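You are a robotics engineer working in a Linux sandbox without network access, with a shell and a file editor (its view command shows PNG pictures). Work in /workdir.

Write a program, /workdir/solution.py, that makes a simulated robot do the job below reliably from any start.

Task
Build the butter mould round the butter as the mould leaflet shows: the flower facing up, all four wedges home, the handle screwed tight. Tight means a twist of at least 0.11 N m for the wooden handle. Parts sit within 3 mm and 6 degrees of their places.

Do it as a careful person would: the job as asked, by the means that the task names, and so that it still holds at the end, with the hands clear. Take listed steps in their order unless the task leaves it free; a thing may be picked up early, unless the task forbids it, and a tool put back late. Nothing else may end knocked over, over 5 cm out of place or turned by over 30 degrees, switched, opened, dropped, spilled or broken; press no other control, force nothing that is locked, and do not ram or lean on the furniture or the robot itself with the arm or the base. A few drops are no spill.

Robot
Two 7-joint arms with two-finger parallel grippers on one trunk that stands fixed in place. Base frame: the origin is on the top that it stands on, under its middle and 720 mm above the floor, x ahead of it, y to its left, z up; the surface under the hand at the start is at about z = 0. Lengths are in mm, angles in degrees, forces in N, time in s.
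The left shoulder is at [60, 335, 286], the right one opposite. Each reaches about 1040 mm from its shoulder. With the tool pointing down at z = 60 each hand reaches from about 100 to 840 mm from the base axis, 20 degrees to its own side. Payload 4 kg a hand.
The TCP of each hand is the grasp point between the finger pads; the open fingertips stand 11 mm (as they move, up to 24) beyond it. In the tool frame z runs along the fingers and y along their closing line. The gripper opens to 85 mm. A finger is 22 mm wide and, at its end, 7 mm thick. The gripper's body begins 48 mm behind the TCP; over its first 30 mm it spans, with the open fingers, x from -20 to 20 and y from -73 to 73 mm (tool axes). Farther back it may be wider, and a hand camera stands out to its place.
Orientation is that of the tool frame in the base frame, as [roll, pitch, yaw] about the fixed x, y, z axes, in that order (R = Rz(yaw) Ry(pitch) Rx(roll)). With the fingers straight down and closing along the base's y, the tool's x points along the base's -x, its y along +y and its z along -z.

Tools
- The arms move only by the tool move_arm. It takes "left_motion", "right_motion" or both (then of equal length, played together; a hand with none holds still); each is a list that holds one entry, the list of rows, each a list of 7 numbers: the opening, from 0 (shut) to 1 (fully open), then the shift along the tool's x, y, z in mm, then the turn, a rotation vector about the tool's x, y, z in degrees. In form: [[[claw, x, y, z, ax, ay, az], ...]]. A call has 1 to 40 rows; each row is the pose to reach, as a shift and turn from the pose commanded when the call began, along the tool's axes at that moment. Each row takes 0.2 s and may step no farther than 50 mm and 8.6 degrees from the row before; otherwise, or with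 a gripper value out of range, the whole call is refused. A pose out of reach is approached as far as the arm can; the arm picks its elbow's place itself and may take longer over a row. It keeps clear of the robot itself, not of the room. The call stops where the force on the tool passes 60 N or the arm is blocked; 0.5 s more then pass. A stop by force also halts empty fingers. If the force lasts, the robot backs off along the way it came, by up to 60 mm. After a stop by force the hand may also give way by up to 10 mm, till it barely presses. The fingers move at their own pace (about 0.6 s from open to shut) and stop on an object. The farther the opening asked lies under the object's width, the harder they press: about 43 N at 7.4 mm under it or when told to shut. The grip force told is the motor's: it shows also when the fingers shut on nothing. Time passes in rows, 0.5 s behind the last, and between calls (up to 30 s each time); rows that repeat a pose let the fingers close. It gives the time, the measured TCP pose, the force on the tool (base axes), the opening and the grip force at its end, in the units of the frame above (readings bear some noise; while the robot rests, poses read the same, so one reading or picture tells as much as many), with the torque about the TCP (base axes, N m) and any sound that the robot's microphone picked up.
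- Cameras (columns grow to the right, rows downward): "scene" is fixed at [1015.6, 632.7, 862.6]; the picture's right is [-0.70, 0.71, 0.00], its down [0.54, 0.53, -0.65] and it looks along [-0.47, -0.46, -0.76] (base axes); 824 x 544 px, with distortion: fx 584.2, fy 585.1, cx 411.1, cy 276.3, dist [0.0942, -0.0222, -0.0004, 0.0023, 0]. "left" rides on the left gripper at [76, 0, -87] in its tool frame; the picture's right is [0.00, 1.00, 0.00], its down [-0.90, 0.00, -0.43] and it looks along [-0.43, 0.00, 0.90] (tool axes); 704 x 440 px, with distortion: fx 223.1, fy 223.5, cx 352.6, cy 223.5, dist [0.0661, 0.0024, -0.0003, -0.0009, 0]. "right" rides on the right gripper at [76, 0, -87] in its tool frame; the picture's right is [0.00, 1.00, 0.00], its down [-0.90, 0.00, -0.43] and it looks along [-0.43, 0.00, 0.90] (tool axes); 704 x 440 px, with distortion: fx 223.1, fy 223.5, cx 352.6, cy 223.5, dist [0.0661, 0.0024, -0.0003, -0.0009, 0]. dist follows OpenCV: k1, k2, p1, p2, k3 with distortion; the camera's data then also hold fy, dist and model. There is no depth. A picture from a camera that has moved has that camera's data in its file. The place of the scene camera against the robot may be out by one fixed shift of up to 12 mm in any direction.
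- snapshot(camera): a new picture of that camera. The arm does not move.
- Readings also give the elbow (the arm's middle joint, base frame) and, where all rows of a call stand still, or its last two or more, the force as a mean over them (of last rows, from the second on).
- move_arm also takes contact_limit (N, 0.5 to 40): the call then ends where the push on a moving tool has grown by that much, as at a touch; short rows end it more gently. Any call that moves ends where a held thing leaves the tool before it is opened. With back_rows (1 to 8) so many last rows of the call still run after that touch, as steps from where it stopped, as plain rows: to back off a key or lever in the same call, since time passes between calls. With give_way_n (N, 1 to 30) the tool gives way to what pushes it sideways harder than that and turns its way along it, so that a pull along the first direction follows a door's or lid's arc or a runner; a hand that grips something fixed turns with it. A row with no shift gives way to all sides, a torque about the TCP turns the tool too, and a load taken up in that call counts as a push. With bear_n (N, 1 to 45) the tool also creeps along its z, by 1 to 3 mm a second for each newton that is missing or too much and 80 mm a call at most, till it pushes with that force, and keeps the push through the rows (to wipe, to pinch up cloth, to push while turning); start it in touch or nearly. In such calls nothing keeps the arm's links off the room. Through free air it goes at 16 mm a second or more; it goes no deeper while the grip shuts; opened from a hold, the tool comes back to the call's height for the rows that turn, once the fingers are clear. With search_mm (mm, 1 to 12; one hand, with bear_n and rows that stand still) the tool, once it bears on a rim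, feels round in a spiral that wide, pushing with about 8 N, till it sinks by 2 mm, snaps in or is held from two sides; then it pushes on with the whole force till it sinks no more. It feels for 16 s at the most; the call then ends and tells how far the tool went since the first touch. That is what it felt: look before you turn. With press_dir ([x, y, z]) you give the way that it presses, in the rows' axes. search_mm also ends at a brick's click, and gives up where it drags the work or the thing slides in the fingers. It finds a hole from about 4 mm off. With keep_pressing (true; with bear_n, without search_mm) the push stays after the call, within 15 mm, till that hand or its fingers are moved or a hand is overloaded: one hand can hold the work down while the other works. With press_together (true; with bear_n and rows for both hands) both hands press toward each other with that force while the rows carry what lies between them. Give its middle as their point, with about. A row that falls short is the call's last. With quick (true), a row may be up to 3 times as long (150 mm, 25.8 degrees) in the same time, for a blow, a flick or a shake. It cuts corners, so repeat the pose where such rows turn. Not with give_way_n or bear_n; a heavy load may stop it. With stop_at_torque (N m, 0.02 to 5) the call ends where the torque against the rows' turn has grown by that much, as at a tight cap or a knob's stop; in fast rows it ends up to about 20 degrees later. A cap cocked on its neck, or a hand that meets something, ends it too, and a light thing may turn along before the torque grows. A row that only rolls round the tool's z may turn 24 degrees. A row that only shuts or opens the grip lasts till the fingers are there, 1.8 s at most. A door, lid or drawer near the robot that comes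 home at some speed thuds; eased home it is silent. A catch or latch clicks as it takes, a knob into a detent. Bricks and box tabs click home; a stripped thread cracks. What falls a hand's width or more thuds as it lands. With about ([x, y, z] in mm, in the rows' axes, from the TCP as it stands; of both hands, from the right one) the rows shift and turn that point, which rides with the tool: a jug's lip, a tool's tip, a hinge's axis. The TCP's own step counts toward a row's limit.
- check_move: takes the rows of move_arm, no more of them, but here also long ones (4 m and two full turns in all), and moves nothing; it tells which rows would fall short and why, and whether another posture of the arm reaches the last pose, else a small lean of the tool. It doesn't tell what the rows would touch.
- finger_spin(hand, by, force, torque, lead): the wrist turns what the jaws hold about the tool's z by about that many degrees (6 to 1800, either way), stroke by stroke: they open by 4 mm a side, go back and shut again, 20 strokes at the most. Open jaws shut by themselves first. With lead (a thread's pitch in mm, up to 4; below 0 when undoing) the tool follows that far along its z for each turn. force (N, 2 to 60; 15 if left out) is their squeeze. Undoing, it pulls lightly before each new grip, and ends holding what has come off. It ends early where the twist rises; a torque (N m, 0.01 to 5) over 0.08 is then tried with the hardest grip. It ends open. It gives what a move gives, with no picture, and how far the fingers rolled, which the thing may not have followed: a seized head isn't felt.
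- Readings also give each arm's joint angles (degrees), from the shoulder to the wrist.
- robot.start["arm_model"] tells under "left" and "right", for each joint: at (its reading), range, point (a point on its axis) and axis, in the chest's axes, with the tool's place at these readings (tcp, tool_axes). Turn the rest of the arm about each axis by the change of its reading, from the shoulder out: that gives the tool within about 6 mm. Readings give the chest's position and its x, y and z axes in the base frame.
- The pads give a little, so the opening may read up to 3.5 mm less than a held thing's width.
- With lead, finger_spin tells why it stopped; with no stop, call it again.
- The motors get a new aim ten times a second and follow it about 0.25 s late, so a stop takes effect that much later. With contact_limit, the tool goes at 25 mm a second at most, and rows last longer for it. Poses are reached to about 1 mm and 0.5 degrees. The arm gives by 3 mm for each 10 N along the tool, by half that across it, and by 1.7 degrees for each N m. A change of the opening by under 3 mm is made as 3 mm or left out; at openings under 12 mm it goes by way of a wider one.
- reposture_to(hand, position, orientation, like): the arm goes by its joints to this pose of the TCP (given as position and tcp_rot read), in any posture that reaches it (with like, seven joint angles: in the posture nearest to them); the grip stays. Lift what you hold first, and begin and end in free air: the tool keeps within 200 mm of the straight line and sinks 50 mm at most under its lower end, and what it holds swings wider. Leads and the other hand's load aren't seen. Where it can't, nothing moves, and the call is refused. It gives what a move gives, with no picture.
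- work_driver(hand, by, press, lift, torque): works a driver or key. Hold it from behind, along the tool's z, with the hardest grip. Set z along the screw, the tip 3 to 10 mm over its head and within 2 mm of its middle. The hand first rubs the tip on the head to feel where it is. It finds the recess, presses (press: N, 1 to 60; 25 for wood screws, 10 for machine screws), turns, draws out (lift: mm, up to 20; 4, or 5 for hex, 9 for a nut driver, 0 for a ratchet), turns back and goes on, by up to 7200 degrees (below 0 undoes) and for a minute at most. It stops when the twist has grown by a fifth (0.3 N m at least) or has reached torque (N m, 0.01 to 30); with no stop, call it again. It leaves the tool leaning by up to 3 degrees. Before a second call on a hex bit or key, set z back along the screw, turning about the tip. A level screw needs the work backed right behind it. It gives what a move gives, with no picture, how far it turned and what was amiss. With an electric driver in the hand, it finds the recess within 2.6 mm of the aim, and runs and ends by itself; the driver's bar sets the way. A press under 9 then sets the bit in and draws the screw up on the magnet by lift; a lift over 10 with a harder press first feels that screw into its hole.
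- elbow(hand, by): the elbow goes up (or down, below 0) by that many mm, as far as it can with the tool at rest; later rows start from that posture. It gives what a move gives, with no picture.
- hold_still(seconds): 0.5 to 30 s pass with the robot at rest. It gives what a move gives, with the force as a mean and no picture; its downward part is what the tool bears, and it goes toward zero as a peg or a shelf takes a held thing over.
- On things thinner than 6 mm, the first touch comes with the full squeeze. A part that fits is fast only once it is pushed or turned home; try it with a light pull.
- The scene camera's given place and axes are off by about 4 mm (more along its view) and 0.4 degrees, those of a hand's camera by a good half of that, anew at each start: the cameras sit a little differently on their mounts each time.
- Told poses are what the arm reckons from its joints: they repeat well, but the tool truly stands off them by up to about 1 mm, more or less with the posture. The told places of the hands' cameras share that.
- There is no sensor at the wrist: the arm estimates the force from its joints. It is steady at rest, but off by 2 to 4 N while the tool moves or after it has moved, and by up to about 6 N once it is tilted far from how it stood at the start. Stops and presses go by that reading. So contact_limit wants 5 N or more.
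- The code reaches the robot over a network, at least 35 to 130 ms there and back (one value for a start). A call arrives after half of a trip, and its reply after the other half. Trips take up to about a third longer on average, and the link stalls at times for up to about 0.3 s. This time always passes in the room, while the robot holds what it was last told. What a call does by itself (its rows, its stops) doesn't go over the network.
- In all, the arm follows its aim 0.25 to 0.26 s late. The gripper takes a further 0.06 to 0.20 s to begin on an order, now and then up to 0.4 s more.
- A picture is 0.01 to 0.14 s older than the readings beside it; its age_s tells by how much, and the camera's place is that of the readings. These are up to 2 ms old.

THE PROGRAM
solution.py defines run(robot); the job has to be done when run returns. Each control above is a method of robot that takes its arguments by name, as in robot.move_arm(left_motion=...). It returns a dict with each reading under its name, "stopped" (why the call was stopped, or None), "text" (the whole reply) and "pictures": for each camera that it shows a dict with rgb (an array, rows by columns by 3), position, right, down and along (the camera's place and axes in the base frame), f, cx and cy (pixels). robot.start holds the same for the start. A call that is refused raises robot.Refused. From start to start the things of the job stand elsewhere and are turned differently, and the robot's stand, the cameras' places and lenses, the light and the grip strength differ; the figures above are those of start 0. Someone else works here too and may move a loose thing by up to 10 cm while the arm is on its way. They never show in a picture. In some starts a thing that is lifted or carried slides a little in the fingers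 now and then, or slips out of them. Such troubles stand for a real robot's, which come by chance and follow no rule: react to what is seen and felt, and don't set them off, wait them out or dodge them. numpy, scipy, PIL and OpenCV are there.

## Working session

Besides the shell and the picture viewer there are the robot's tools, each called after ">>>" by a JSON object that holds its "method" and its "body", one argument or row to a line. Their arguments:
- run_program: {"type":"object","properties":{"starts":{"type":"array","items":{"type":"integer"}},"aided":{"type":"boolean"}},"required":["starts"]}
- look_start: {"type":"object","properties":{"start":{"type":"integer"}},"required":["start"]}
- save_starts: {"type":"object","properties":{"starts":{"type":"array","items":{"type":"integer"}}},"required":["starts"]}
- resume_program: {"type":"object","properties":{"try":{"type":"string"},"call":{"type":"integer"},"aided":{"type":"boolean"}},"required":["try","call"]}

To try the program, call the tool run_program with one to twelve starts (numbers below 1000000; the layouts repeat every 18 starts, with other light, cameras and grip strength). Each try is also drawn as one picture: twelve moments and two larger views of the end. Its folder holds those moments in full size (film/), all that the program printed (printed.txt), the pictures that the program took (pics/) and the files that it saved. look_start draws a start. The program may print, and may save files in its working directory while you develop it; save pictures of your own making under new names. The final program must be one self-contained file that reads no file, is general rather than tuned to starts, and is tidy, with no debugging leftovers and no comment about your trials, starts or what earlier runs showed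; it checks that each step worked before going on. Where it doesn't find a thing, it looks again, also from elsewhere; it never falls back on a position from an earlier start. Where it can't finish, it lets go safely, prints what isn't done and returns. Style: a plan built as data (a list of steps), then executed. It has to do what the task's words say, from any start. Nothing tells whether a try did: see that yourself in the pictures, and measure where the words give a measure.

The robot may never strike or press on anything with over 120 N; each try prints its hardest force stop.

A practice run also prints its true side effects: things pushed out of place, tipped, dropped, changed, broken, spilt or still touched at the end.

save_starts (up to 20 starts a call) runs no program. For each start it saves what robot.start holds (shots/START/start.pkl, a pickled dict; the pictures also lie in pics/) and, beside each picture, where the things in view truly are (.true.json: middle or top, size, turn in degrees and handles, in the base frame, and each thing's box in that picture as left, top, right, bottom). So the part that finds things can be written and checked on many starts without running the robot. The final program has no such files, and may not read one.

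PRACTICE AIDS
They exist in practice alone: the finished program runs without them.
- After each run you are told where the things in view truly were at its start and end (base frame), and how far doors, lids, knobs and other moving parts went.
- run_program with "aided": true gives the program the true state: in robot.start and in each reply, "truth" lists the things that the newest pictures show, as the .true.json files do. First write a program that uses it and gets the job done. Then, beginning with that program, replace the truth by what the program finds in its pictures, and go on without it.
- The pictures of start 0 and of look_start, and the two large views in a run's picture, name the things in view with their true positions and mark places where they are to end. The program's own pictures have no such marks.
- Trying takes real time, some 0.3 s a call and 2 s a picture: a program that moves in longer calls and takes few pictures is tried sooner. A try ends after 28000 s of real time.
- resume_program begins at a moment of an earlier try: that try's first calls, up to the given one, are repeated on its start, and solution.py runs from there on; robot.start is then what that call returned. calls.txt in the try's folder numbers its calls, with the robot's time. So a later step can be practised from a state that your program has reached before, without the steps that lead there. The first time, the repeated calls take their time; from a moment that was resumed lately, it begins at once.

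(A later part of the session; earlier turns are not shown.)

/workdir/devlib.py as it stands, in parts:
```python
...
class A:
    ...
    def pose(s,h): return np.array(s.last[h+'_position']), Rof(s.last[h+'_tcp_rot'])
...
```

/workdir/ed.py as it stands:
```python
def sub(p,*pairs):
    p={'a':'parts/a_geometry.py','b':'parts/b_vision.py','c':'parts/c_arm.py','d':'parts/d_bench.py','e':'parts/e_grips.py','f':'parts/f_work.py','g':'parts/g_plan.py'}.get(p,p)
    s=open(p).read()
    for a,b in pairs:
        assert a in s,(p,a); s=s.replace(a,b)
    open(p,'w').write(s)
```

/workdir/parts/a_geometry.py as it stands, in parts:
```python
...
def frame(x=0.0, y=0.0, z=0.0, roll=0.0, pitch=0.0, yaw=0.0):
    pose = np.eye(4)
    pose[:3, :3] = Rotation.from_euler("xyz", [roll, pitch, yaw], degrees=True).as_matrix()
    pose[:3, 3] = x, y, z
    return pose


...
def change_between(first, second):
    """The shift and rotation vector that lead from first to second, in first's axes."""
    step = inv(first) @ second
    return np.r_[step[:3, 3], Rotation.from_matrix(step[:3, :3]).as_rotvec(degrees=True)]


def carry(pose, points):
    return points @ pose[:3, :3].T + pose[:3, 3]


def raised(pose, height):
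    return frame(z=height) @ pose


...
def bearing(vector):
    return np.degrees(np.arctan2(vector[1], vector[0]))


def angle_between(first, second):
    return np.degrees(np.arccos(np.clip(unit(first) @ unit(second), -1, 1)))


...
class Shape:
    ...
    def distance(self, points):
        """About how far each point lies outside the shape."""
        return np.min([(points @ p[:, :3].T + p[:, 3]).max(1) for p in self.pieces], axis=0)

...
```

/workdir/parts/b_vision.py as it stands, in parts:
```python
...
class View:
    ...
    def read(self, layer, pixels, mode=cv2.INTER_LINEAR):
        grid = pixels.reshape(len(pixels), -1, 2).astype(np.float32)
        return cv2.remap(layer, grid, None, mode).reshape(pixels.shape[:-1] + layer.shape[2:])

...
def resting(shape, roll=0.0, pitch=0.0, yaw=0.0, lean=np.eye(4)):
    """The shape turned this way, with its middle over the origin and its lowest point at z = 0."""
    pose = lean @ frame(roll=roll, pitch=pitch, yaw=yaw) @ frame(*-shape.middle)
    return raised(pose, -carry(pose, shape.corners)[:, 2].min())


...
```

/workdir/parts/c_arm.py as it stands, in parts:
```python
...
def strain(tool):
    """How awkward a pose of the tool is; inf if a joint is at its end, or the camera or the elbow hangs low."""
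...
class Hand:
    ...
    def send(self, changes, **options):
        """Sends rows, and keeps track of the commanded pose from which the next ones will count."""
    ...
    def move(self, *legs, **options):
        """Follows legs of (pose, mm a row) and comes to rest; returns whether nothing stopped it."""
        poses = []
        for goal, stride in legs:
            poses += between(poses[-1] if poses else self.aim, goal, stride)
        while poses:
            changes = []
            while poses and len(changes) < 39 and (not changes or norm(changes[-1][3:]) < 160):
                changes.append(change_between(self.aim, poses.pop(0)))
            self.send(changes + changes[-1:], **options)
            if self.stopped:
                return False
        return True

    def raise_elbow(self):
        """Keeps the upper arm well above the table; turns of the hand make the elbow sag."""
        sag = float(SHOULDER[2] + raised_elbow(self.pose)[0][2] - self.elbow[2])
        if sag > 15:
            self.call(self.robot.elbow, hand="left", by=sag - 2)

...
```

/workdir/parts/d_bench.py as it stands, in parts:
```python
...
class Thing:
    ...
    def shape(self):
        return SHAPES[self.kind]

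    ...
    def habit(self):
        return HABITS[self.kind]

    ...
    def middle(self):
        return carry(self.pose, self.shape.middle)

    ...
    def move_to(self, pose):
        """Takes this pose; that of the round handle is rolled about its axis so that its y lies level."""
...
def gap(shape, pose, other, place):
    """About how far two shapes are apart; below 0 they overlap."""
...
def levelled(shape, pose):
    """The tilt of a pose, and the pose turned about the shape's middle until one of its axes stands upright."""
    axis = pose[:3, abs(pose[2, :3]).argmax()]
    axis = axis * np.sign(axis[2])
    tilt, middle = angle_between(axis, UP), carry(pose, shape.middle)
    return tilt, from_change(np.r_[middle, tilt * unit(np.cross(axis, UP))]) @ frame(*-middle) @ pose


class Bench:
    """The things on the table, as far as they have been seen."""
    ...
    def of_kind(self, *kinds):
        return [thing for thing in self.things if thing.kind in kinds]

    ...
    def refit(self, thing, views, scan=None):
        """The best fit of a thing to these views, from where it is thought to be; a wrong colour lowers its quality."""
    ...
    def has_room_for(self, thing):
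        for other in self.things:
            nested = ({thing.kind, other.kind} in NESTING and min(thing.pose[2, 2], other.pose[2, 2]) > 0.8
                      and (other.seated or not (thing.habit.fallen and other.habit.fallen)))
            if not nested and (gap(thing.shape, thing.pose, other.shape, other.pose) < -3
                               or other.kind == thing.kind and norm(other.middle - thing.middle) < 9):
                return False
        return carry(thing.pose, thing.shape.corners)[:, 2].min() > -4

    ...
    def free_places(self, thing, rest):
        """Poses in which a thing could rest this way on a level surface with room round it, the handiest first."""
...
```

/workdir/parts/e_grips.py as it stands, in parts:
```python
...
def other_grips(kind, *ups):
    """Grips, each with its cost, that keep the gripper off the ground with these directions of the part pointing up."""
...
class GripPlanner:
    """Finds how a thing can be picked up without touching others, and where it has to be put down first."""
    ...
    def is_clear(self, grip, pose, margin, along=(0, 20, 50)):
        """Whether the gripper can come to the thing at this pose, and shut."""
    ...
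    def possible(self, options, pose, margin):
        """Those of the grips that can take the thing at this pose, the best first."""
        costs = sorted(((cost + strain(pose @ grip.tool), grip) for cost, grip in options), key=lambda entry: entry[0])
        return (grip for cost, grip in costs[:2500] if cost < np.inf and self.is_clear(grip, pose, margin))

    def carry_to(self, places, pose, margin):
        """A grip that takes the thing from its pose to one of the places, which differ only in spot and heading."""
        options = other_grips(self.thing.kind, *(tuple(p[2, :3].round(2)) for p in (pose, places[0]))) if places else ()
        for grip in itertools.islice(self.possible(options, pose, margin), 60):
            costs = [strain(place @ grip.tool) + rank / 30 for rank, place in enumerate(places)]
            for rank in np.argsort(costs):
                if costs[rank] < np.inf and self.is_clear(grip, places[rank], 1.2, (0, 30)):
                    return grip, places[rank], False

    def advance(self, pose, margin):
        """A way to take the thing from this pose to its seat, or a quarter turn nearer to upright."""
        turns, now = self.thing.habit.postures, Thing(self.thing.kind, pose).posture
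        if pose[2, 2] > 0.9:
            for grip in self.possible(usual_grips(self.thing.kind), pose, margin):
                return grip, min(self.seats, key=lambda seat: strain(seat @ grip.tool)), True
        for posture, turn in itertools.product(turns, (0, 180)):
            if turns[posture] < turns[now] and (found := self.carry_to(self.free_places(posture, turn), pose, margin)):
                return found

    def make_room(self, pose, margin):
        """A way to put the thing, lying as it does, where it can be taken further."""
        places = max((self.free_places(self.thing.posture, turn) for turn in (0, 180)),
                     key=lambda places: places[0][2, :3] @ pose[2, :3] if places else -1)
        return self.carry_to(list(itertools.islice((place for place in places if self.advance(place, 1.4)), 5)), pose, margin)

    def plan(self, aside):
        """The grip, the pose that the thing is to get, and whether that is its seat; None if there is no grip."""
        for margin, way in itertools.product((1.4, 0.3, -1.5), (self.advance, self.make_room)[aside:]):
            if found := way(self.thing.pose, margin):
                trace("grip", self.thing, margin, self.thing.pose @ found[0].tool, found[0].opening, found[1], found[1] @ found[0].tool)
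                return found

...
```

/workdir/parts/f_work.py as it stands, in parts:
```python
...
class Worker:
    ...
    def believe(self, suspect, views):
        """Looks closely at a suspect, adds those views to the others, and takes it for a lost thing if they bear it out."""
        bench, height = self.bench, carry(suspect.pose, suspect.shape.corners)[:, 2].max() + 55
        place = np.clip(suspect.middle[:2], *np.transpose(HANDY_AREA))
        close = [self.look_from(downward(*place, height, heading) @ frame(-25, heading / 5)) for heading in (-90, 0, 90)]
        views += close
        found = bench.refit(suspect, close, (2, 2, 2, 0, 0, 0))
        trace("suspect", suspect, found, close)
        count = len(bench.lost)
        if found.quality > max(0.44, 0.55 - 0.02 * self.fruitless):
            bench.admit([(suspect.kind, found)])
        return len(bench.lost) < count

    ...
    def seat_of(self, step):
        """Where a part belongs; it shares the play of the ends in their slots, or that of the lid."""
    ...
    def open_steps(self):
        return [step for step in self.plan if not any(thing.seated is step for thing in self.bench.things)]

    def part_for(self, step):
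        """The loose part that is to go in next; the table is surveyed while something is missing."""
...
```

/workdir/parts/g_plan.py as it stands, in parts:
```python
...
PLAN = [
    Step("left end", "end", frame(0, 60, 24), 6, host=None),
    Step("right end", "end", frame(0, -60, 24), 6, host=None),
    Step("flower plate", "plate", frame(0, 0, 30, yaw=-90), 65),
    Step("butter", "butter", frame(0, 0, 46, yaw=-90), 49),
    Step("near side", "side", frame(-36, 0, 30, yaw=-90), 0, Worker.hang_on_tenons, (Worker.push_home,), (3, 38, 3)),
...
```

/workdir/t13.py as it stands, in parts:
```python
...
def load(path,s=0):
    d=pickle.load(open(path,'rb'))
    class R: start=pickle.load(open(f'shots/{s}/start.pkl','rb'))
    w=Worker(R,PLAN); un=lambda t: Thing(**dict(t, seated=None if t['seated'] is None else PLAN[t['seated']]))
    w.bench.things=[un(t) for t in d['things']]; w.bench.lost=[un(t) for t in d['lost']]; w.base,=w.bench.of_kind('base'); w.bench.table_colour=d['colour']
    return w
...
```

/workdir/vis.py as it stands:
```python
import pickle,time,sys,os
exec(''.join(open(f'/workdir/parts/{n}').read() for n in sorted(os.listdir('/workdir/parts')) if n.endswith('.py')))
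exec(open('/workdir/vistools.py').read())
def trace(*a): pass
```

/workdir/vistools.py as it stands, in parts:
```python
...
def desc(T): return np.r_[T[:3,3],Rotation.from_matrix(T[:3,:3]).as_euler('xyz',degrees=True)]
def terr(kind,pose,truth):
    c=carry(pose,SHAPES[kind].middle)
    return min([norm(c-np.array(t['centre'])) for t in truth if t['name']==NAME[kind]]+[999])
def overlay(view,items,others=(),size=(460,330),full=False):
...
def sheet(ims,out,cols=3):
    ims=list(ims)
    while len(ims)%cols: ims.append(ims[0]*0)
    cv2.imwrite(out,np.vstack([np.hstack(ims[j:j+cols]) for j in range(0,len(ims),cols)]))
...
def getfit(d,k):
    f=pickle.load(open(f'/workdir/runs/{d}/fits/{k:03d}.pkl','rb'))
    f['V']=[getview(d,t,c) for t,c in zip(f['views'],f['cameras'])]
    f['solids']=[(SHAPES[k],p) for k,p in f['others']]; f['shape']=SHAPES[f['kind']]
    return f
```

```bash
cd /workdir; cat parts/a_geometry.py; grep -n "^#39[6-9]\|^#40[0-3]" runs/034_start17/log.txt | cut -c1-260; cat t13.py
```

```text
"""Builds the butter mould round the butter, with the left arm and its hand camera.

Things are found by matching their edges to models of their shapes. Poses are 4 x 4
matrices in the robot's base frame; lengths are in mm, angles in degrees.
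"""
import copy
import functools
import itertools
from dataclasses import dataclass, field

import cv2
import numpy as np
from numpy.linalg import inv, norm
from scipy.spatial import ConvexHull
from scipy.spatial.transform import Rotation


# ---------------------------------------------------------------- poses

def frame(x=0.0, y=0.0, z=0.0, roll=0.0, pitch=0.0, yaw=0.0):
    pose = np.eye(4)
    pose[:3, :3] = Rotation.from_euler("xyz", [roll, pitch, yaw], degrees=True).as_matrix()
    pose[:3, 3] = x, y, z
    return pose


def from_change(change):
    """The pose (or poses) for a shift and a rotation vector, given as six numbers."""
    change = np.asarray(change, float)
    pose = np.zeros(change.shape[:-1] + (4, 4))
    pose[..., :3, :3] = Rotation.from_rotvec(change[..., 3:], degrees=True).as_matrix()
    pose[..., :3, 3] = change[..., :3]
    pose[..., 3, 3] = 1
    return pose


def change_between(first, second):
    """The shift and rotation vector that lead from first to second, in first's axes."""
    step = inv(first) @ second
    return np.r_[step[:3, 3], Rotation.from_matrix(step[:3, :3]).as_rotvec(degrees=True)]


def carry(pose, points):
    return points @ pose[:3, :3].T + pose[:3, 3]


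def raised(pose, height):
    return frame(z=height) @ pose


def unit(vectors):
    return vectors / np.maximum(norm(vectors, axis=-1, keepdims=True), 1e-9)


def wrapped(angle):
    return (angle + 180) % 360 - 180


def bearing(vector):
    return np.degrees(np.arctan2(vector[1], vector[0]))


def angle_between(first, second):
    return np.degrees(np.arccos(np.clip(unit(first) @ unit(second), -1, 1)))


UP = np.array([0.0, 0.0, 1.0])
HALF_TURN = frame(yaw=180)


# ---------------------------------------------------------------- shapes

def box(xs, ys, zs):
    return np.array(list(itertools.product(xs, ys, zs)), float)


def both(half):
    return (-half, half)


def ring(radius, z, count=24, x=0.0, y=0.0):
    angles = np.arange(count) * 2 * np.pi / count
    return np.c_[x + radius * np.cos(angles), y + radius * np.sin(angles), np.full(count, z)]


def lathe(*profile):
    return np.vstack([ring(radius, z) for radius, z in profile])


def rounded_box(half_x, half_y, height, radius):
    ball = np.vstack([ring(radius * np.cos(a), radius * np.sin(a), 16)
                      for a in np.radians(np.arange(-90, 91, 22.5))]).round(6)
    corners = np.where(ball > 0, [half_x - radius, half_y - radius, height - radius],
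                       [radius - half_x, radius - half_y, radius])
    return np.vstack([(corners + ball) * [i, j, 1] for i in (-1, 1) for j in (-1, 1)])


def rectangle(xs, ys, z):
    return np.array([[xs[0], ys[0], z], [xs[1], ys[0], z], [xs[1], ys[1], z], [xs[0], ys[1], z]], float)


class Shape:
    """Convex pieces with outlines drawn on them, cut into short stretches of edge."""

    def __init__(self, pieces, marks=(), colour=None, spacing=4.0):
        self.colour = colour
        self.pieces, edges = [], []
        for points in pieces:
            hull = ConvexHull(points)
            self.pieces.append(np.unique(hull.equations.round(5), axis=0))
            for i, j in zip(*np.nonzero(hull.neighbors > np.arange(len(hull.neighbors))[:, None])):
                normals = hull.equations[[i, hull.neighbors[i, j]], :3]
                bend = angle_between(*normals)
                if bend > 0.5:
                    edges.append((*points[np.delete(hull.simplices[i], j)], *normals, bend > 50))
        for outline in marks:
            edges += [(a, b, UP, UP, True) for a, b in zip(outline, np.roll(outline, -1, 0))]
        stretches = []
        for a, b, first, second, sharp in edges:
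            count = max(1, round(norm(b - a) / spacing))
            stretches += [(a + (b - a) * (k + 0.5) / count, (b - a) / count, first, second, sharp)
                          for k in range(count) if norm(b - a) > 1.2]
        self.points, self.spans, self.normal_a, self.normal_b, self.sharp = map(np.array, zip(*stretches))
        corners = np.vstack(pieces)
        self.corners = corners[ConvexHull(corners).vertices]
        self.middle = (corners.min(0) + corners.max(0)) / 2
        self.radius = norm(corners - self.middle, axis=1).max()

    def entry(self, starts, ways, margin=0.0):
        """The share of each way at which it enters the shape (grown by margin); inf if never."""
        nearest = np.full(len(starts), np.inf)
        for planes in self.pieces:
            height = starts @ planes[:, :3].T + planes[:, 3] - margin
            rate = ways @ planes[:, :3].T
            crossing = -height / np.where(abs(rate) < 1e-9, 1e-9, rate)
            enters = np.where(rate <= -1e-9, crossing, 0).max(1).clip(0)
            leaves = np.where(rate > -1e-9, crossing, 1).min(1).clip(max=1)
            nearest = np.where(enters < leaves, np.minimum(nearest, enters), nearest)
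        return nearest

    def distance(self, points):
        """About how far each point lies outside the shape."""
        return np.min([(points @ p[:, :3].T + p[:, 3]).max(1) for p in self.pieces], axis=0)

    def outline(self, eye):
        """Indices of the stretches that show as edges from a point in the shape's own frame."""
        ways = eye - self.points
        turning = (ways * self.normal_a).sum(1) * (ways * self.normal_b).sum(1) < 0
        chosen = np.flatnonzero(self.sharp | turning)
        return chosen[np.isinf(self.entry(self.points[chosen], ways[chosen], -0.2))]

    def joined_by(self, parts):
        """This shape with others, each given with its pose, fixed to it."""
        whole, parts = copy.copy(self), [(self, np.eye(4)), *parts]
        whole.pieces = [planes @ inv(pose) for shape, pose in parts for planes in shape.pieces]
        whole.points = np.vstack([carry(pose, shape.points) for shape, pose in parts])
        whole.sharp = np.concatenate([shape.sharp for shape, _ in parts])
        whole.spans, whole.normal_a, whole.normal_b = np.concatenate(
            [np.array([shape.spans, shape.normal_a, shape.normal_b]) @ pose[:3, :3].T for shape, pose in parts], 1)
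        return whole


# Colours: redness, yellowness and brightness against the table's, each with its spread.
PALE = ((-0.03, 0.03, 0.25), (0.12, 0.14, 0.45))
RUDDY = ((0.14, 0.13, -0.05), (0.05, 0.16, 0.45))
DARK = ((0.05, -0.20, -0.72), (0.12, 0.20, 0.28))
YELLOW = ((-0.14, 0.16, 0.42), (0.08, 0.14, 0.35))
ANY = ((0.0, 0.0, 0.0), (9.0, 9.0, 9.0))
WHITE = ((-0.16, -0.28, 0.35), (0.08, 0.09, 0.40))


def flower_marks(z):
    petals = [ring(3.9, z, 8, x, y) for x, y, _ in ring(11.4, 0, 8)]
    leaves = [[(19.7, 0), (31, 3.6), (43, 0), (31, -3.6)],
              [(19.7, 0), (30.3, 13.7), (44, 15.6)], [(19.7, 0), (30.3, -13.7), (44, -15.6)]]
    return [ring(4.5, z, 8), *petals,
            *(np.array([(s * x, y, z) for x, y in leaf]) for leaf in leaves for s in (-1, 1))]


def tenon(s):
    return np.vstack([box((s * 27, s * 63), both(8), (26.5, 50.5)), box((s * 67,), both(5.5), (29, 48))])


def window(x, y):
    return rectangle((x - 9.2, x + 9.2), (19.3, 45.7), y)[:, [0, 2, 1]]


RAIL_HOLES = [(105, y) for y in (-69, -23, 23, 69)]

# Each shape stands on z = 0 as it does in the mould, and is gripped across its y.
SHAPES = {
    "base": Shape([box(both(90), both(100), (0, 30))],
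                  [rectangle(both(28.8), (y - 8.8, y + 8.8), 30) for y in both(60)], RUDDY),
    "end": Shape([box(both(28), both(8), (0, 71)), tenon(-1), tenon(1)],
                 [rectangle((x - 5.8, x + 5.8), both(4), 50.5) for x in both(50)], PALE),
    "side": Shape([box(both(88), both(8), (0, 65))],
                  [window(x, y) for x in both(60) for y in both(8)], RUDDY),
    "plate": Shape([box(both(50.8), both(26.8), (0, 16))], flower_marks(16), PALE),
    "butter": Shape([rounded_box(49.7, 26, 38, 3)], [], YELLOW),
    "lid": Shape([box(both(50.8), both(26.9), (0, 14.6)), lathe((13, 13), (13, 28.3)),
                  lathe((5, 27), (5, 39.8), (3.1, 42.8))], [ring(3.1, 42.8, 8)], PALE),
    "wedge": Shape([box(both(4.7), both(7.7), (30, 69.7)),
                    np.vstack([box(both(4.8), both(3.4), (6, 31)), box(both(1.5), both(3.2), (0,))])],
                   [], DARK, 3.0),
    "handle": Shape([lathe((13, 0), (13, 16.5)),
                     lathe((13, 15.6), (16.9, 24), (17.9, 33), (17.5, 42), (15, 48.5), (6.5, 52))],
                    [ring(5.2, 0, 10), ring(15, 48.5)], RUDDY),
    "rack": Shape([box(both(125), both(125), (0, 10)), box((93, 117), both(90), (9, 42))],
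                  [ring(6, 42, 8, x, y) for x, y in RAIL_HOLES], ANY, 8.0),
    "board": Shape([box(both(110), both(125), (0, 10))], [], ANY, 8.0),
    "leaflet": Shape([np.vstack([box((92, 97), both(210), (0,)), box((-49,), both(210), (265,))])], [], WHITE, 12.0),
}


def fingertip(opening):
    """How far the fingertips stand beyond the TCP at this opening."""
    return np.sqrt(57.15 ** 2 - (opening / 2 - 4.9) ** 2) - 32.6


@functools.cache
def gripper_shape(opening):
    """The gripper with its camera and wrist, in the tool frame."""
    half, tip = opening / 2, fingertip(opening)
    finger = [box(both(11), (half, half + 7), (tip - 37.5, tip)),
              np.vstack([box(both(7.5), (half + 3, half + 11), (tip - 4,)),
                         box(both(7.5), (half + 3, half + 16), (tip - 18, tip - 40))]),
              np.vstack([box(both(13), (half, half + 18), (tip - 36,)), box(both(10), (half + 35,), (tip - 44, tip - 56)),
                         box(both(20), (half,), (tip - 52,)), box(both(20), (6,), (-75,)),
                         box(both(14), (68,), (-62, -78))])]
    body = [lathe((22, -48), (41, -70), (41, -100)), lathe((57, -97), (57, -330)),
            box((40, 104), both(26), (-125, -96)), box((0, 90), both(48), (-200, -140))]
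    return Shape([piece * [1, s, 1] for piece in finger for s in (-1, 1)] + body, spacing=7.0)
355:#396 t=1074.9 move 4  p=[454.4 665.4 38.2] r=[179.6 36.0 -49.6] F=[0.0 0.5 0.0] w=53.9 g=40.8 j7=52.3,89,sag=4,j=[-14 55 12 84 29 57] 
356:#397 t=1082.7 move 33  p=[460.2 658.8 95.4] r=[-179.9 0.0 112.5] F=[1.0 -0.5 0.6] w=53.9 g=40.8 j7=-49.7,-74,sag=21,j=[-19 44 35 90 -29 56] 
357:#398 t=1085.9 move 13  p=[461.2 657.9 99.6] r=[-180.0 -54.0 130.7] F=[1.3 0.8 0.8] w=53.9 g=40.7 j7=-100.6,-92,sag=103,j=[15 73 63 78 -7 67] 
358:#399 look
360:#400 t=1090.3 move 18 {'contact_limit': 6} p=[460.4 658.2 57.3] r=[180.0 -54.4 130.3] F=[1.8 -1.0 3.7] w=53.9 g=40.7 j7=-102.8,-91,sag=103,j=[15 77 61 78 -9 64]  the left upper arm leant on something, up to 18 N
361:#401 t=1091.5 move 1  p=[460.7 658.2 55.8] r=[179.8 -54.3 130.5] F=[1.6 0.3 0.7] w=68.0 g=0.1 j7=-102.9,-91,sag=103,j=[15 77 61 78 -9 64]  the left upper arm leant on something, up to 18 N
362:#402 t=1093.1 move 5  p=[480.8 634.0 78.6] r=[180.0 -54.4 130.3] F=[0.9 -0.3 0.4] w=68.0 g=0.1 j7=-103.4,-95,sag=98,j=[16 76 62 74 -8 70]  the left upper arm leant on something, up to 18 N
364:#403 t=1118.4 move 26  p=[466.6 687.2 156.0] r=[-179.8 0.0 45.1] F=[1.3 -0.1 1.5] w=0.0 g=28.8 j7=7.7,-4,sag=8,j=[-29 40 21 80 -15 63] 
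exec(open('vis.py').read())
def trace(tag,*a):
    if tag=='grip': print(f' [{a[0].posture} m={a[1]:.1f} o={a[3]:.0f} lean {angle_between(a[2][:3,2],-UP):.0f}>{angle_between(a[5][:3,2],-UP):.0f} to {a[4][:3,3].round()}]',flush=True)
def load(path,s=0):
    d=pickle.load(open(path,'rb'))
    class R: start=pickle.load(open(f'shots/{s}/start.pkl','rb'))
    w=Worker(R,PLAN); un=lambda t: Thing(**dict(t, seated=None if t['seated'] is None else PLAN[t['seated']]))
    w.bench.things=[un(t) for t in d['things']]; w.bench.lost=[un(t) for t in d['lost']]; w.base,=w.bench.of_kind('base'); w.bench.table_colour=d['colour']
    return w
if __name__=='__main__':
    w=load('runs/030_start13/state274.pkl'); step=w.open_steps()[0]; th=w.part_for(step); print(step.name, th.pose.round(2))
    g=GripPlanner(w.bench,th,w.seat_of(step))
    opts=other_grips('wedge',tuple(th.pose[2,:3].round(2)))
    print(len(opts))
    costs=sorted(((c+strain(th.pose@o.tool),c,o) for c,o in opts),key=lambda e:e[0]); print(sum(c[0]<np.inf for c in costs))
    for m in (1.4,0.3,-1.5):
        ok=[(i,round(c,1),o.width,o.room,round(angle_between((th.pose@o.tool)[:3,2],-UP))) for i,(c,_,o) in enumerate(costs) if c<np.inf and g.is_clear(o,th.pose,m)]
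        print(m,len(ok),ok[:6])
```

```bash
cd /workdir; cat vis.py; cat vistools.py | head -70; cat sf.py | head -40
```

```text
import pickle,time,sys,os
exec(''.join(open(f'/workdir/parts/{n}').read() for n in sorted(os.listdir('/workdir/parts')) if n.endswith('.py')))
exec(open('/workdir/vistools.py').read())
def trace(*a): pass
import pickle,time,sys
np.set_printoptions(precision=2,suppress=True,linewidth=200)
NAME={'end':'mould end','side':'mould side','wedge':'locking wedge','plate':'flower plate','butter':'cold butter block','lid':'mould lid','handle':'wooden handle','rack':'butter board','board':'mould wall board','base':'mould base','leaflet':'mould leaflet'}
def loadview(f,err=np.eye(4),h='left'):
    d=pickle.load(open(f,'rb')); r=d['read']
    return View(d['pic'],frame(*r[h+'_position'],*r[h+'_tcp_rot']),told_camera(d['pic'])@err,gripper_shape(r[h+'_gripper_width']))
def desc(T): return np.r_[T[:3,3],Rotation.from_matrix(T[:3,:3]).as_euler('xyz',degrees=True)]
def terr(kind,pose,truth):
    c=carry(pose,SHAPES[kind].middle)
    return min([norm(c-np.array(t['centre'])) for t in truth if t['name']==NAME[kind]]+[999])
def overlay(view,items,others=(),size=(460,330),full=False):
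    L=[]
    for shape,pose in items:
        pts,n,off,st=view.match(shape,pose,[o for o in others if o[1] is not pose],2)
        L+=list(zip(view.pixels(carry(pose,pts)),n,off,st))
    u=np.array([l[0] for l in L]) if L and not full else np.array([[0,0],[703,439]])
    lo=np.maximum(u.min(0)-20,0).astype(int); hi=(u.max(0)+20).astype(int)
    c=view.picture['rgb'][lo[1]:hi[1],lo[0]:hi[0],::-1]; sc=min(size[0]/c.shape[1],size[1]/c.shape[0],5)
    c=cv2.resize(c,None,fx=sc,fy=sc,interpolation=cv2.INTER_CUBIC)
    for a,n,off,st in L:
        A=(a-lo+.5)*sc-.5; t=np.array([n[1],-n[0]])*2
        cv2.line(c,tuple(((A-t)*16).astype(int)),tuple(((A+t)*16).astype(int)),(255,128,0) if st<.3 else (0,255,0) if abs(off)<.7 else (255,0,255),1,cv2.LINE_AA,4)
    return cv2.copyMakeBorder(c,0,max(0,size[1]+2-c.shape[0]),0,max(0,size[0]+2-c.shape[1]),0)[:size[1]+2,:size[0]+2]
def sheet(ims,out,cols=3):
    ims=list(ims)
    while len(ims)%cols: ims.append(ims[0]*0)
    cv2.imwrite(out,np.vstack([np.hstack(ims[j:j+cols]) for j in range(0,len(ims),cols)]))
def getview(d,tag,camera=None):
    v=pickle.load(open(f'/workdir/runs/{d}/views/{tag:03d}.pkl','rb'))
    v['pic']['rgb']=cv2.imdecode(v['pic']['rgb'],1)[...,::-1].copy()
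    V=View(v['pic'],v['tool'],v['camera'] if camera is None else camera,gripper_shape(v['width'])); V.truth=v['truth']; V.width=v['width']; V.tag=tag
    return V
def getfit(d,k):
    f=pickle.load(open(f'/workdir/runs/{d}/fits/{k:03d}.pkl','rb'))
    f['V']=[getview(d,t,c) for t,c in zip(f['views'],f['cameras'])]
    f['solids']=[(SHAPES[k],p) for k,p in f['others']]; f['shape']=SHAPES[f['kind']]
    return f
# sf.py dir [-c3] [-f] [-sWxH] items: N = fit overlay, vN = plain view
from vis import *
d=sys.argv[1]; cols=3; full=False; size=(460,300); ims=[]
for a in sys.argv[2:]:
    if a.startswith('-c'): cols=int(a[2:])
    elif a=='-f': full=True
    elif a.startswith('-s'): size=tuple(map(int,a[2:].split('x')))
    elif '_start' in a: d=a
    elif a[0]=='v': ims.append(overlay(getview(d,int(a[1:])),[],size=size,full=True))
    else:
        f=getfit(d,int(a)); ims+=[overlay(v,[(f['shape'],f['pose'])],f['solids'],size,full) for v in f['V']]
sheet(ims,'v/h.png',cols)
```

```bash
cd /workdir; cat > t22.py <<'E'
from vis import *
f=getfit('034_start17',1)
b=Bench(); b.things=[Thing(k,p) for k,p in f['others']]; b.table_colour=pickle.load(open('runs/033_start17/state119.pkl','rb'))['colour']
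th=Thing('plate',f['prior']); tr=f['V'][-1].truth
for scan in [(2,2,2,0,0,0),(3,3,12,0,0,0),(0,0,12,7,7,0),(3,3,12,6,6,0)]:
    t=time.time(); r=b.refit(th,f['V'],scan); print(scan,round(r.quality,2),desc(r.pose),round(terr('plate',r.pose,tr),1),round(time.time()-t,1))
E
python3 t22.py
```

```text
(2, 2, 2, 0, 0, 0) 0.65 [498.36 287.07  51.92 178.34  -4.01 105.78] 10.2 0.1
(3, 3, 12, 0, 0, 0) 0.59 [499.13 287.    56.45 179.03  -7.06 105.07] 5.6 0.1
(0, 0, 12, 7, 7, 0) 0.54 [498.64 287.25  53.99 178.95  -4.91 105.36] 8.1 0.1Traceback (most recent call last):
  File "/workdir/t22.py", line 6, in <module>
    t=time.time(); r=b.refit(th,f['V'],scan); print(scan,round(r.quality,2),desc(r.pose),round(terr('plate',r.pose,tr),1),round(time.time()-t,1))
                     ~~~~~~~^^^^^^^^^^^^^^^^
  File "<string>", line 869, in refit
  File "<string>", line 400, in fit
  File "<string>", line 385, in sweep
  File "<string>", line 291, in read
cv2.error: OpenCV(4.12.0) /io/opencv/modules/imgproc/src/imgwarp.cpp:1713: error: (-215:Assertion failed) dst.cols < SHRT_MAX && dst.rows < SHRT_MAX && src.cols < SHRT_MAX && src.rows < SHRT_MAX in function 'remap'
```

```bash
cd /workdir; cat > t22.py <<'E'
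from vis import *
f=getfit('034_start17',1)
b=Bench(); b.things=[Thing(k,p) for k,p in f['others']]; b.table_colour=pickle.load(open('runs/033_start17/state119.pkl','rb'))['colour']
th=Thing('plate',f['prior']); tr=f['V'][-1].truth
def show(n,r): print(n,round(r.quality,2),desc(r.pose),round(terr('plate',r.pose,tr),1))
show('true',b.refit(Thing('plate',frame(500.26,287.75,61.85,180,0,106.2)),f['V']))
r=b.refit(th,f['V'],(2,2,2,0,0,0)); show('a',r)
lv=Thing('plate',levelled(th.shape,r.pose)[1])
for scan in [(3,3,12,0,0,0),(2,2,9,0,0,0)]: show(scan,b.refit(lv,f['V'],scan))
for dz in (-8,-4,4,8): show(dz,b.refit(Thing('plate',raised(r.pose,dz)),f['V'],(2,2,2,0,0,0)))
print([v.camera[:3,3] for v in f['V']])
sheet([overlay(v,[(f['shape'],r.pose)],f['solids'],(420,300)) for v in f['V']],'v/h.png',3)
E
python3 t22.py
```

```text
true 0.83 [499.94 287.58  61.54 179.96   0.   106.11] 0.6
a 0.65 [498.36 287.07  51.92 178.34  -4.01 105.78] 10.2
(3, 3, 12, 0, 0, 0) 0.68 [499.4  287.57  58.98 179.2    3.65 106.69] 3.2
(2, 2, 9, 0, 0, 0) 0.67 [499.39 287.6   58.98 179.16   3.68 106.7 ] 3.1
-8 0.61 [497.85 287.05  48.23 178.24  -3.77 105.59] 13.9
-4 0.63 [498.19 286.96  50.49 178.42  -6.34 105.34] 11.6
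4 0.49 [499.11 287.1   56.31 179.95   0.07 106.05] 5.8
8 0.83 [499.94 287.58  61.53 179.96   0.   106.11] 0.6
[array([517.13, 237.33, 199.05]), array([549.17, 288.63, 199.55]), array([515.87, 337.56, 200.15])]
```

```bash
cd /workdir; cat > /tmp/e1.py <<'E'
from ed import sub
sub('f',("""        found = bench.refit(suspect, close, (2, 2, 2, 0, 0, 0))
""","""        found = max((bench.refit(Thing(suspect.kind, raised(suspect.pose, lift)), close, (2, 2, 2, 0, 0, 0))
                     for lift in range(-12, 13, 4)), key=lambda found: found.quality)
"""))
sub('d',("""            if not nested and (gap(thing.shape, thing.pose, other.shape, other.pose) < -3
                               or other.kind == thing.kind and norm(other.middle - thing.middle) < 9):
                return False
""","""            buried = thing.habit.fallen and other.shape.distance(carry(inv(other.pose), thing.middle[None]))[0] < -3
            doubled = other.kind == thing.kind and norm(other.middle - thing.middle) < 9
            if not nested and (buried or doubled or gap(thing.shape, thing.pose, other.shape, other.pose) < -3):
                return False
"""))
sub('c',("""            while poses and len(changes) < 39 and (not changes or norm(changes[-1][3:]) < 160):
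                changes.append(change_between(self.aim, poses.pop(0)))
            self.send(changes + changes[-1:], **options)
            if self.stopped:
                return False
""","""            while poses and len(changes) < 39 and (not changes or norm(changes[-1][3:]) < 160 and lean < 20):
                lean = angle_between(self.aim[:3, 2], poses[0][:3, 2])
                changes.append(change_between(self.aim, poses.pop(0)))
            self.send(changes + changes[-1:], **options)
            if self.stopped:
                return False
            if lean > 10:
                self.raise_elbow()
"""),("            changes = []\n","            changes, lean = [], 0\n"))
sub('e',("""        \"\"\"A grip that takes the thing from its pose to one of the places, which differ only in spot and heading.\"\"\"
        options = other_grips(self.thing.kind, *(tuple(p[2, :3].round(2)) for p in (pose, places[0]))) if places else ()
        for grip in itertools.islice(self.possible(options, pose, margin), 60):
            costs = [strain(place @ grip.tool) + rank / 30 for rank, place in enumerate(places)]
            for rank in np.argsort(costs):
                if costs[rank] < np.inf and self.is_clear(grip, places[rank], 1.2, (0, 30)):
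                    return grip, places[rank], False
""","""        \"\"\"Grips that take the thing from its pose to one of the places, which differ only in spot and heading.\"\"\"
        options = other_grips(self.thing.kind, *(tuple(p[2, :3].round(2)) for p in (pose, places[0]))) if places else ()
        unused = dict(enumerate(places))
        for grip in itertools.islice(self.possible(options, pose, margin), 60):
            for cost, rank in sorted((strain(place @ grip.tool) + rank / 30, rank) for rank, place in unused.items()):
                if cost < np.inf and self.is_clear(grip, places[rank], 1.2, (0, 30)):
                    yield grip, unused.pop(rank), False
"""),("""            if turns[posture] < turns[now] and (found := self.carry_to(self.free_places(posture, turn), pose, margin)):
                return found
""","""            if turns[posture] < turns[now]:
                for found in itertools.islice(self.carry_to(self.free_places(posture, turn), pose, margin), 6):
                    if self.advance(found[1], 1.4):
                        return found
"""),("""        return self.carry_to(list(itertools.islice((place for place in places if self.advance(place, 1.4)), 5)), pose, margin)
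""","""        places = list(itertools.islice((place for place in places if self.advance(place, 1.4)), 5))
        return next(self.carry_to(places, pose, margin), None)
"""))
E
python3 /tmp/e1.py; cat t12.py; cat t10.py | head -40
```

```text
# planner: fallen parts lying in the open, with the mould built up to that step
exec(open('vis.py').read())
def trace(tag,*a):
    if tag=='grip': print(f' [{a[0].posture} m={a[1]:.1f} o={a[3]:.0f} lean {angle_between(a[2][:3,2],-UP):.0f}>{angle_between(a[5][:3,2],-UP):.0f} to {a[4][:3,3].round()} {time.process_time()-t0:.0f}s]',end='',flush=True)
s=int(sys.argv[1]); rng=np.random.default_rng(s)
class R: start=pickle.load(open(f'shots/{s}/start.pkl','rb'))
w=Worker(R,PLAN); b=w.bench; b.things=[Thing(k,p) for k,p in pickle.load(open(f'v/things{s}.pkl','rb'))]; b.lost=[]; w.base,=b.of_kind('base')
for i,step in enumerate(PLAN):
    th=w.part_for(step)
    if str(i) in sys.argv[2:]:
        for posture in th.habit.fallen:
            P=list(b.free_places(th,frame(yaw=rng.uniform(0,360))@resting(th.shape,*posture)))
            th.move_to(P[rng.integers(len(P))]); print(step.kind,th.middle.round(),end='')
            for _ in range(5):
                t0=time.process_time()
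                try: g,place,seat=GripPlanner(b,th,w.seat_of(step)).plan()
                except Setback as e: print(' FAIL',round(time.process_time()-t0),end=''); break
                th.move_to(place)
                if seat: break
            print()
    th.pose=w.seat_of(step); th.seated=step
exec(open('vis.py').read())
def trace(tag,*a):
    if tag=='grip' and (a[0].kind=='handle' or a[1]<1.4 or angle_between(a[2][:3,2],-UP)>20): print(f'   {a[0].kind[:4]} m={a[1]:.1f} o={a[3]:.0f} lean={angle_between(a[2][:3,2],-UP):.0f}->{angle_between(a[5][:3,2],-UP):.0f} wr={wrist_angle(a[2]):.0f}->{wrist_angle(a[5]):.0f} at {a[0].middle.round()} to {desc(a[4]).round()} {time.process_time()-t0:.0f}s')
for s in map(int,sys.argv[1:]):
    class R: start=pickle.load(open(f'shots/{s}/start.pkl','rb'))
    w=Worker(R,PLAN); b=w.bench; b.things=[Thing(k,p) for k,p in pickle.load(open(f'v/things{s}.pkl','rb'))]; b.lost=[]; w.base,=b.of_kind('base')
    print(s)
    for step in PLAN:
        th=w.part_for(step)
        for _ in range(4):
            t0=time.process_time()
            g,place,seat=GripPlanner(b,th,w.seat_of(step)).plan()
            th.move_to(place)
            if seat: th.pose=w.seat_of(step); th.seated=step; break
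```

```bash
cd /workdir; sed -i 's/\.plan()/.plan(False)/' t10.py t12.py; sed -i 's/except Setback as e: print/except (Setback,TypeError) as e: print/' t12.py; ls v/things*.pkl | tr '\n' ' '; (timeout 560 python3 t12.py 17 0 2 3 4 6 10 11 > /tmp/a17.txt 2>&1 &) ; timeout 560 python3 t12.py 4 1 2 3 5 9 10 11 > /tmp/a4.txt 2>&1; sleep 5; cat /tmp/a17.txt /tmp/a4.txt | sed 's/m=1.4 //g' | cut -c1-260
```

```text
v/things0.pkl v/things1.pkl v/things2.pkl v/things3.pkl v/things4.pkl v/things5.pkl v/things6.pkl v/things7.pkl v/things8.pkl Traceback (most recent call last):
  File "/workdir/t12.py", line 7, in <module>
    w=Worker(R,PLAN); b=w.bench; b.things=[Thing(k,p) for k,p in pickle.load(open(f'v/things{s}.pkl','rb'))]; b.lost=[]; w.base,=b.of_kind('base')
                                                                             ~~~~^^^^^^^^^^^^^^^^^^^^^^^^^
FileNotFoundError: [Errno 2] No such file or directory: 'v/things17.pkl'
end [660. 670.   8.] [(90, 0, 0) o=76 lean 2>2 to [427. 697.   8.] 14s] [(90, 0, 0) o=76 lean 38>52 to [450. 670.   0.] 3s] [(0, 0, 0) o=42 lean 0>0 to [500. 140.  24.] 0s]
end [520. 670.  35.] FAIL 778
plate [415. 670.  51.] [(0, -90, 90) o=74 lean 38>52 to [415. 670.   0.] 2s] [(0, 0, 0) o=76 lean 0>0 to [500. 200.  30.] 0s]
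plate [590. 670.  27.] [(90, 0, 90) o=36 lean 0>0 to [520. 363.  37.] 14s] [(90, 0, 90) o=36 lean 36>54 to [408. 526.  61.] 4s] [(0, -90, 90) o=74 lean 38>52 to [415. 670.   0.] 2s] [(0, 0, 0) o=76 lean 0>0 to [500. 200.  30.] 0s]
plate [625. 670.   8.] [(180, 0, 90) o=74 lean 0>0 to [590. 670.  16.] 19s] [(180, 0, 90) o=74 lean 36>54 to [520. 363.  61.] 6s] [(0, -90, 90) o=74 lean 38>52 to [415. 670.   0.] 2s] [(0, 0, 0) o=76 lean 0>0 to [500. 200.  30.] 0s]
butter [660. 670.  50.] [(0, -90, 90) o=72 lean 2>2 to [615. 686.  50.] 13s] [(0, -90, 90) o=72 lean 34>56 to [485. 425.  10.] 3s] [(0, 0, 0) o=74 lean 0>0 to [500. 200.  46.] 0s]
butter [485. 460.  36.] [(90, 0, 90) o=58 lean 4>4 to [481. 444.  36.] 17s] [(90, 0, 90) o=58 lean 36>54 to [466. 421.  60.] 7s] [(0, -90, 90) o=72 lean 34>56 to [485. 425.  10.] 3s] [(0, 0, 0) o=74 lean 0>0 to [500. 200.  46.] 0s]
side [555. -65.  98.] [(0, -90, 90) o=36 lean 2>2 to [453. 418.  98.] 12s] [(0, -90, 90) o=36 lean 34>56 to [485. -30.  10.] 3s] [(0, 0, 0) o=42 lean 0>0 to [536. 200.  30.] 0s]
side [520. -65.  18.] [(90, 0, 90) o=85 lean 52>38 to [443. 457.  98.] 6s] [(0, -90, 90) o=36 lean 54>36 to [660. 180.   0.] 2s] [(0, 0, 0) o=42 lean 0>0 to [536. 200.  30.] 0s]
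wedge [660. 145.   5.] [(0, -90, 90) o=35 lean 2>2 to [527. 391.  15.] 27s] [(0, -90, 90) o=35 lean 54>36 to [619. 528.  12.] 4s] [(0, 0, 0) o=32 lean 0>0 to [450. 140.  44.] 0s]
```

```bash
cd /workdir; cat > t23.py <<'E'
exec(open('vis.py').read())
s=4; rng=np.random.default_rng(s)
class R: start=pickle.load(open(f'shots/{s}/start.pkl','rb'))
w=Worker(R,PLAN); b=w.bench; b.things=[Thing(k,p) for k,p in pickle.load(open(f'v/things{s}.pkl','rb'))]; b.lost=[]; w.base,=b.of_kind('base')
print([(t.kind,t.middle.round()[:2].tolist()) for t in b.things if t.kind in('rack','board','handle','end','side')])
th=w.part_for(PLAN[0]); th.pose=w.seat_of(PLAN[0]); th.seated=PLAN[0]
step=PLAN[1]; th=w.part_for(step)
th.move_to(frame(520,670,yaw=30)@resting(th.shape,180,0,0))
g=GripPlanner(b,th,w.seat_of(step))
for turn in (0,180):
    P=g.free_places((90,0,0),turn); print(len(P))
    t=time.time()
    print([(p[:2,3].round().astype(int).tolist(),round(bearing(p[:,0])),bool(g.advance(p,1.4))) for p in P[:30]],time.time()-t)
    t=time.time()
    print([(f[1][:2,3].round().astype(int).tolist(),round(bearing(f[1][:,0]))) for f in itertools.islice(g.carry_to(P,th.pose,1.4),12)],time.time()-t)
E
timeout 500 python3 t23.py | cut -c1-900
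```

```text
[('side', [610.0, -54.0]), ('side', [550.0, -55.0]), ('end', [430.0, -58.0]), ('end', [490.0, -56.0]), ('handle', [522.0, 608.0]), ('board', [525.0, -56.0]), ('rack', [514.0, 459.0])]
31
[([629, 653], 119, False), ([691, 687], -61, False), ([427, 697], 41, True), ([473, 643], -139, False), ([560, 651], 122, False), ([620, 689], -58, False), ([391, 696], 43, True), ([439, 644], -137, False), ([389, 646], 133, False), ([441, 694], -47, False), ([607, 701], 31, False), ([643, 639], -149, False), ([594, 652], 121, False), ([656, 688], -59, False), ([354, 695], 46, True), ([406, 645], -134, False), ([355, 644], 136, False), ([405, 696], -44, False), ([643, 701], 29, False), ([677, 639], -151, False), ([629, 653], 119, False), ([691, 687], -61, False), ([625, 288], 85, False), ([625, 255], 82, False), ([695, 245], -98, False), ([625, 222], 79, False), ([695, 208], -101, False), ([626, 189], 76, False), ([694, 171], -104, False), ([626, 156], 72, False)] 7.224544525146484
[([473, 643], -139), ([406, 645], -134), ([439, 644], -137)] 2.9966142177581787
31
[([629, 653], -61, False), ([691, 687], 119, False), ([427, 697], -139, True), ([473, 643], 41, False), ([560, 651], -58, False), ([620, 689], 122, False), ([391, 696], -137, True), ([439, 644], 43, False), ([389, 646], -47, False), ([441, 694], 133, False), ([607, 701], -149, False), ([643, 639], 31, False), ([594, 652], -59, False), ([656, 688], 121, False), ([354, 695], -134, True), ([406, 645], 46, False), ([355, 644], -44, False), ([405, 696], 136, False), ([643, 701], -151, False), ([677, 639], 29, False), ([629, 653], -61, False), ([691, 687], 119, False), ([625, 288], -95, False), ([625, 255], -98, False), ([695, 245], 82, False), ([625, 222], -101, False), ([695, 208], 79, False), ([626, 189], -104, False),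 ([694, 171], 76, False), ([626, 156], -108, False)] 4.132117748260498
[] 0.08925032615661621
```

```bash
cd /workdir; cat > t23.py <<'E'
from t13 import *
w=load('runs/034_start17/state388.pkl'); step=w.open_steps()[0]; th=w.part_for(step); b=w.bench
th.move_to(frame(455.21,663.93,50.8,-130.66,90,0))
g=GripPlanner(b,th,w.seat_of(step))
print(th.posture, th.pose.round(2))
for turn in (0,180):
    P=g.free_places((0,0,0),turn); print(len(P),[p[:3,3].round().astype(int).tolist() for p in P[:40:4]])
    print([(f[1][:2,3].round().astype(int).tolist(),round(bearing(f[1][:,0]))) for f in itertools.islice(g.carry_to(P,th.pose,1.4),3)])
    P=g.free_places(th.posture,turn); print(len(P),P[0][2,:3].round(2))
    print([(p[:2,3].round().astype(int).tolist(),round(bearing(p[:,2])),bool(g.advance(p,1.4))) for p in P[:16]])
t=time.time(); print(g.plan(False) is not None,time.time()-t)
E
timeout 550 python3 t23.py | cut -c1-700
```

```text
(0, -90, 90) [[  0.    -0.76  -0.65 455.21]
 [  0.    -0.65   0.76 663.93]
 [ -1.    -0.    -0.    50.8 ]
 [  0.     0.     0.     1.  ]]
86 [[450, 670, 0], [485, 670, 0], [415, 670, 0], [380, 670, 0], [590, 670, 0], [660, 670, 0], [450, 670, 0], [485, 670, 0], [415, 670, 0], [520, 670, 0]]
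[]
120 [1. 0. 0.]
[([445, 676], -49, True), ([455, 664], 131, False), ([444, 665], 41, False), ([456, 675], -139, False), ([480, 676], -52, True), ([490, 664], 128, False), ([479, 665], 38, False), ([491, 675], -142, False), ([410, 676], -47, True), ([420, 664], 133, False), ([409, 665], 43, False), ([421, 675], -137, False), ([515, 676], -54, True), ([525, 664], 126, False), ([514, 665], 36, False), ([526, 675], -144, False)]
86 [[450, 670, 0], [485, 670, 0], [415, 670, 0], [380, 670, 0], [590, 670, 0], [660, 670, 0], [450, 670, 0], [485, 670, 0], [415, 670, 0], [520, 670, 0]]
[]
120 [-1. -0.  0.]
[([445, 676], -49, True), ([455, 664], 131, False), ([444, 665], 41, False), ([456, 675], -139, False), ([480, 676], -52, True), ([490, 664], 128, False), ([479, 665], 38, False), ([491, 675], -142, False), ([410, 676], -47, True), ([420, 664], 133, False), ([409, 665], 43, False), ([421, 675], -137, False), ([515, 676], -54, True), ([525, 664], 126, False), ([514, 665], 36, False), ([526, 675], -144, False)]
False 10.782751560211182
```

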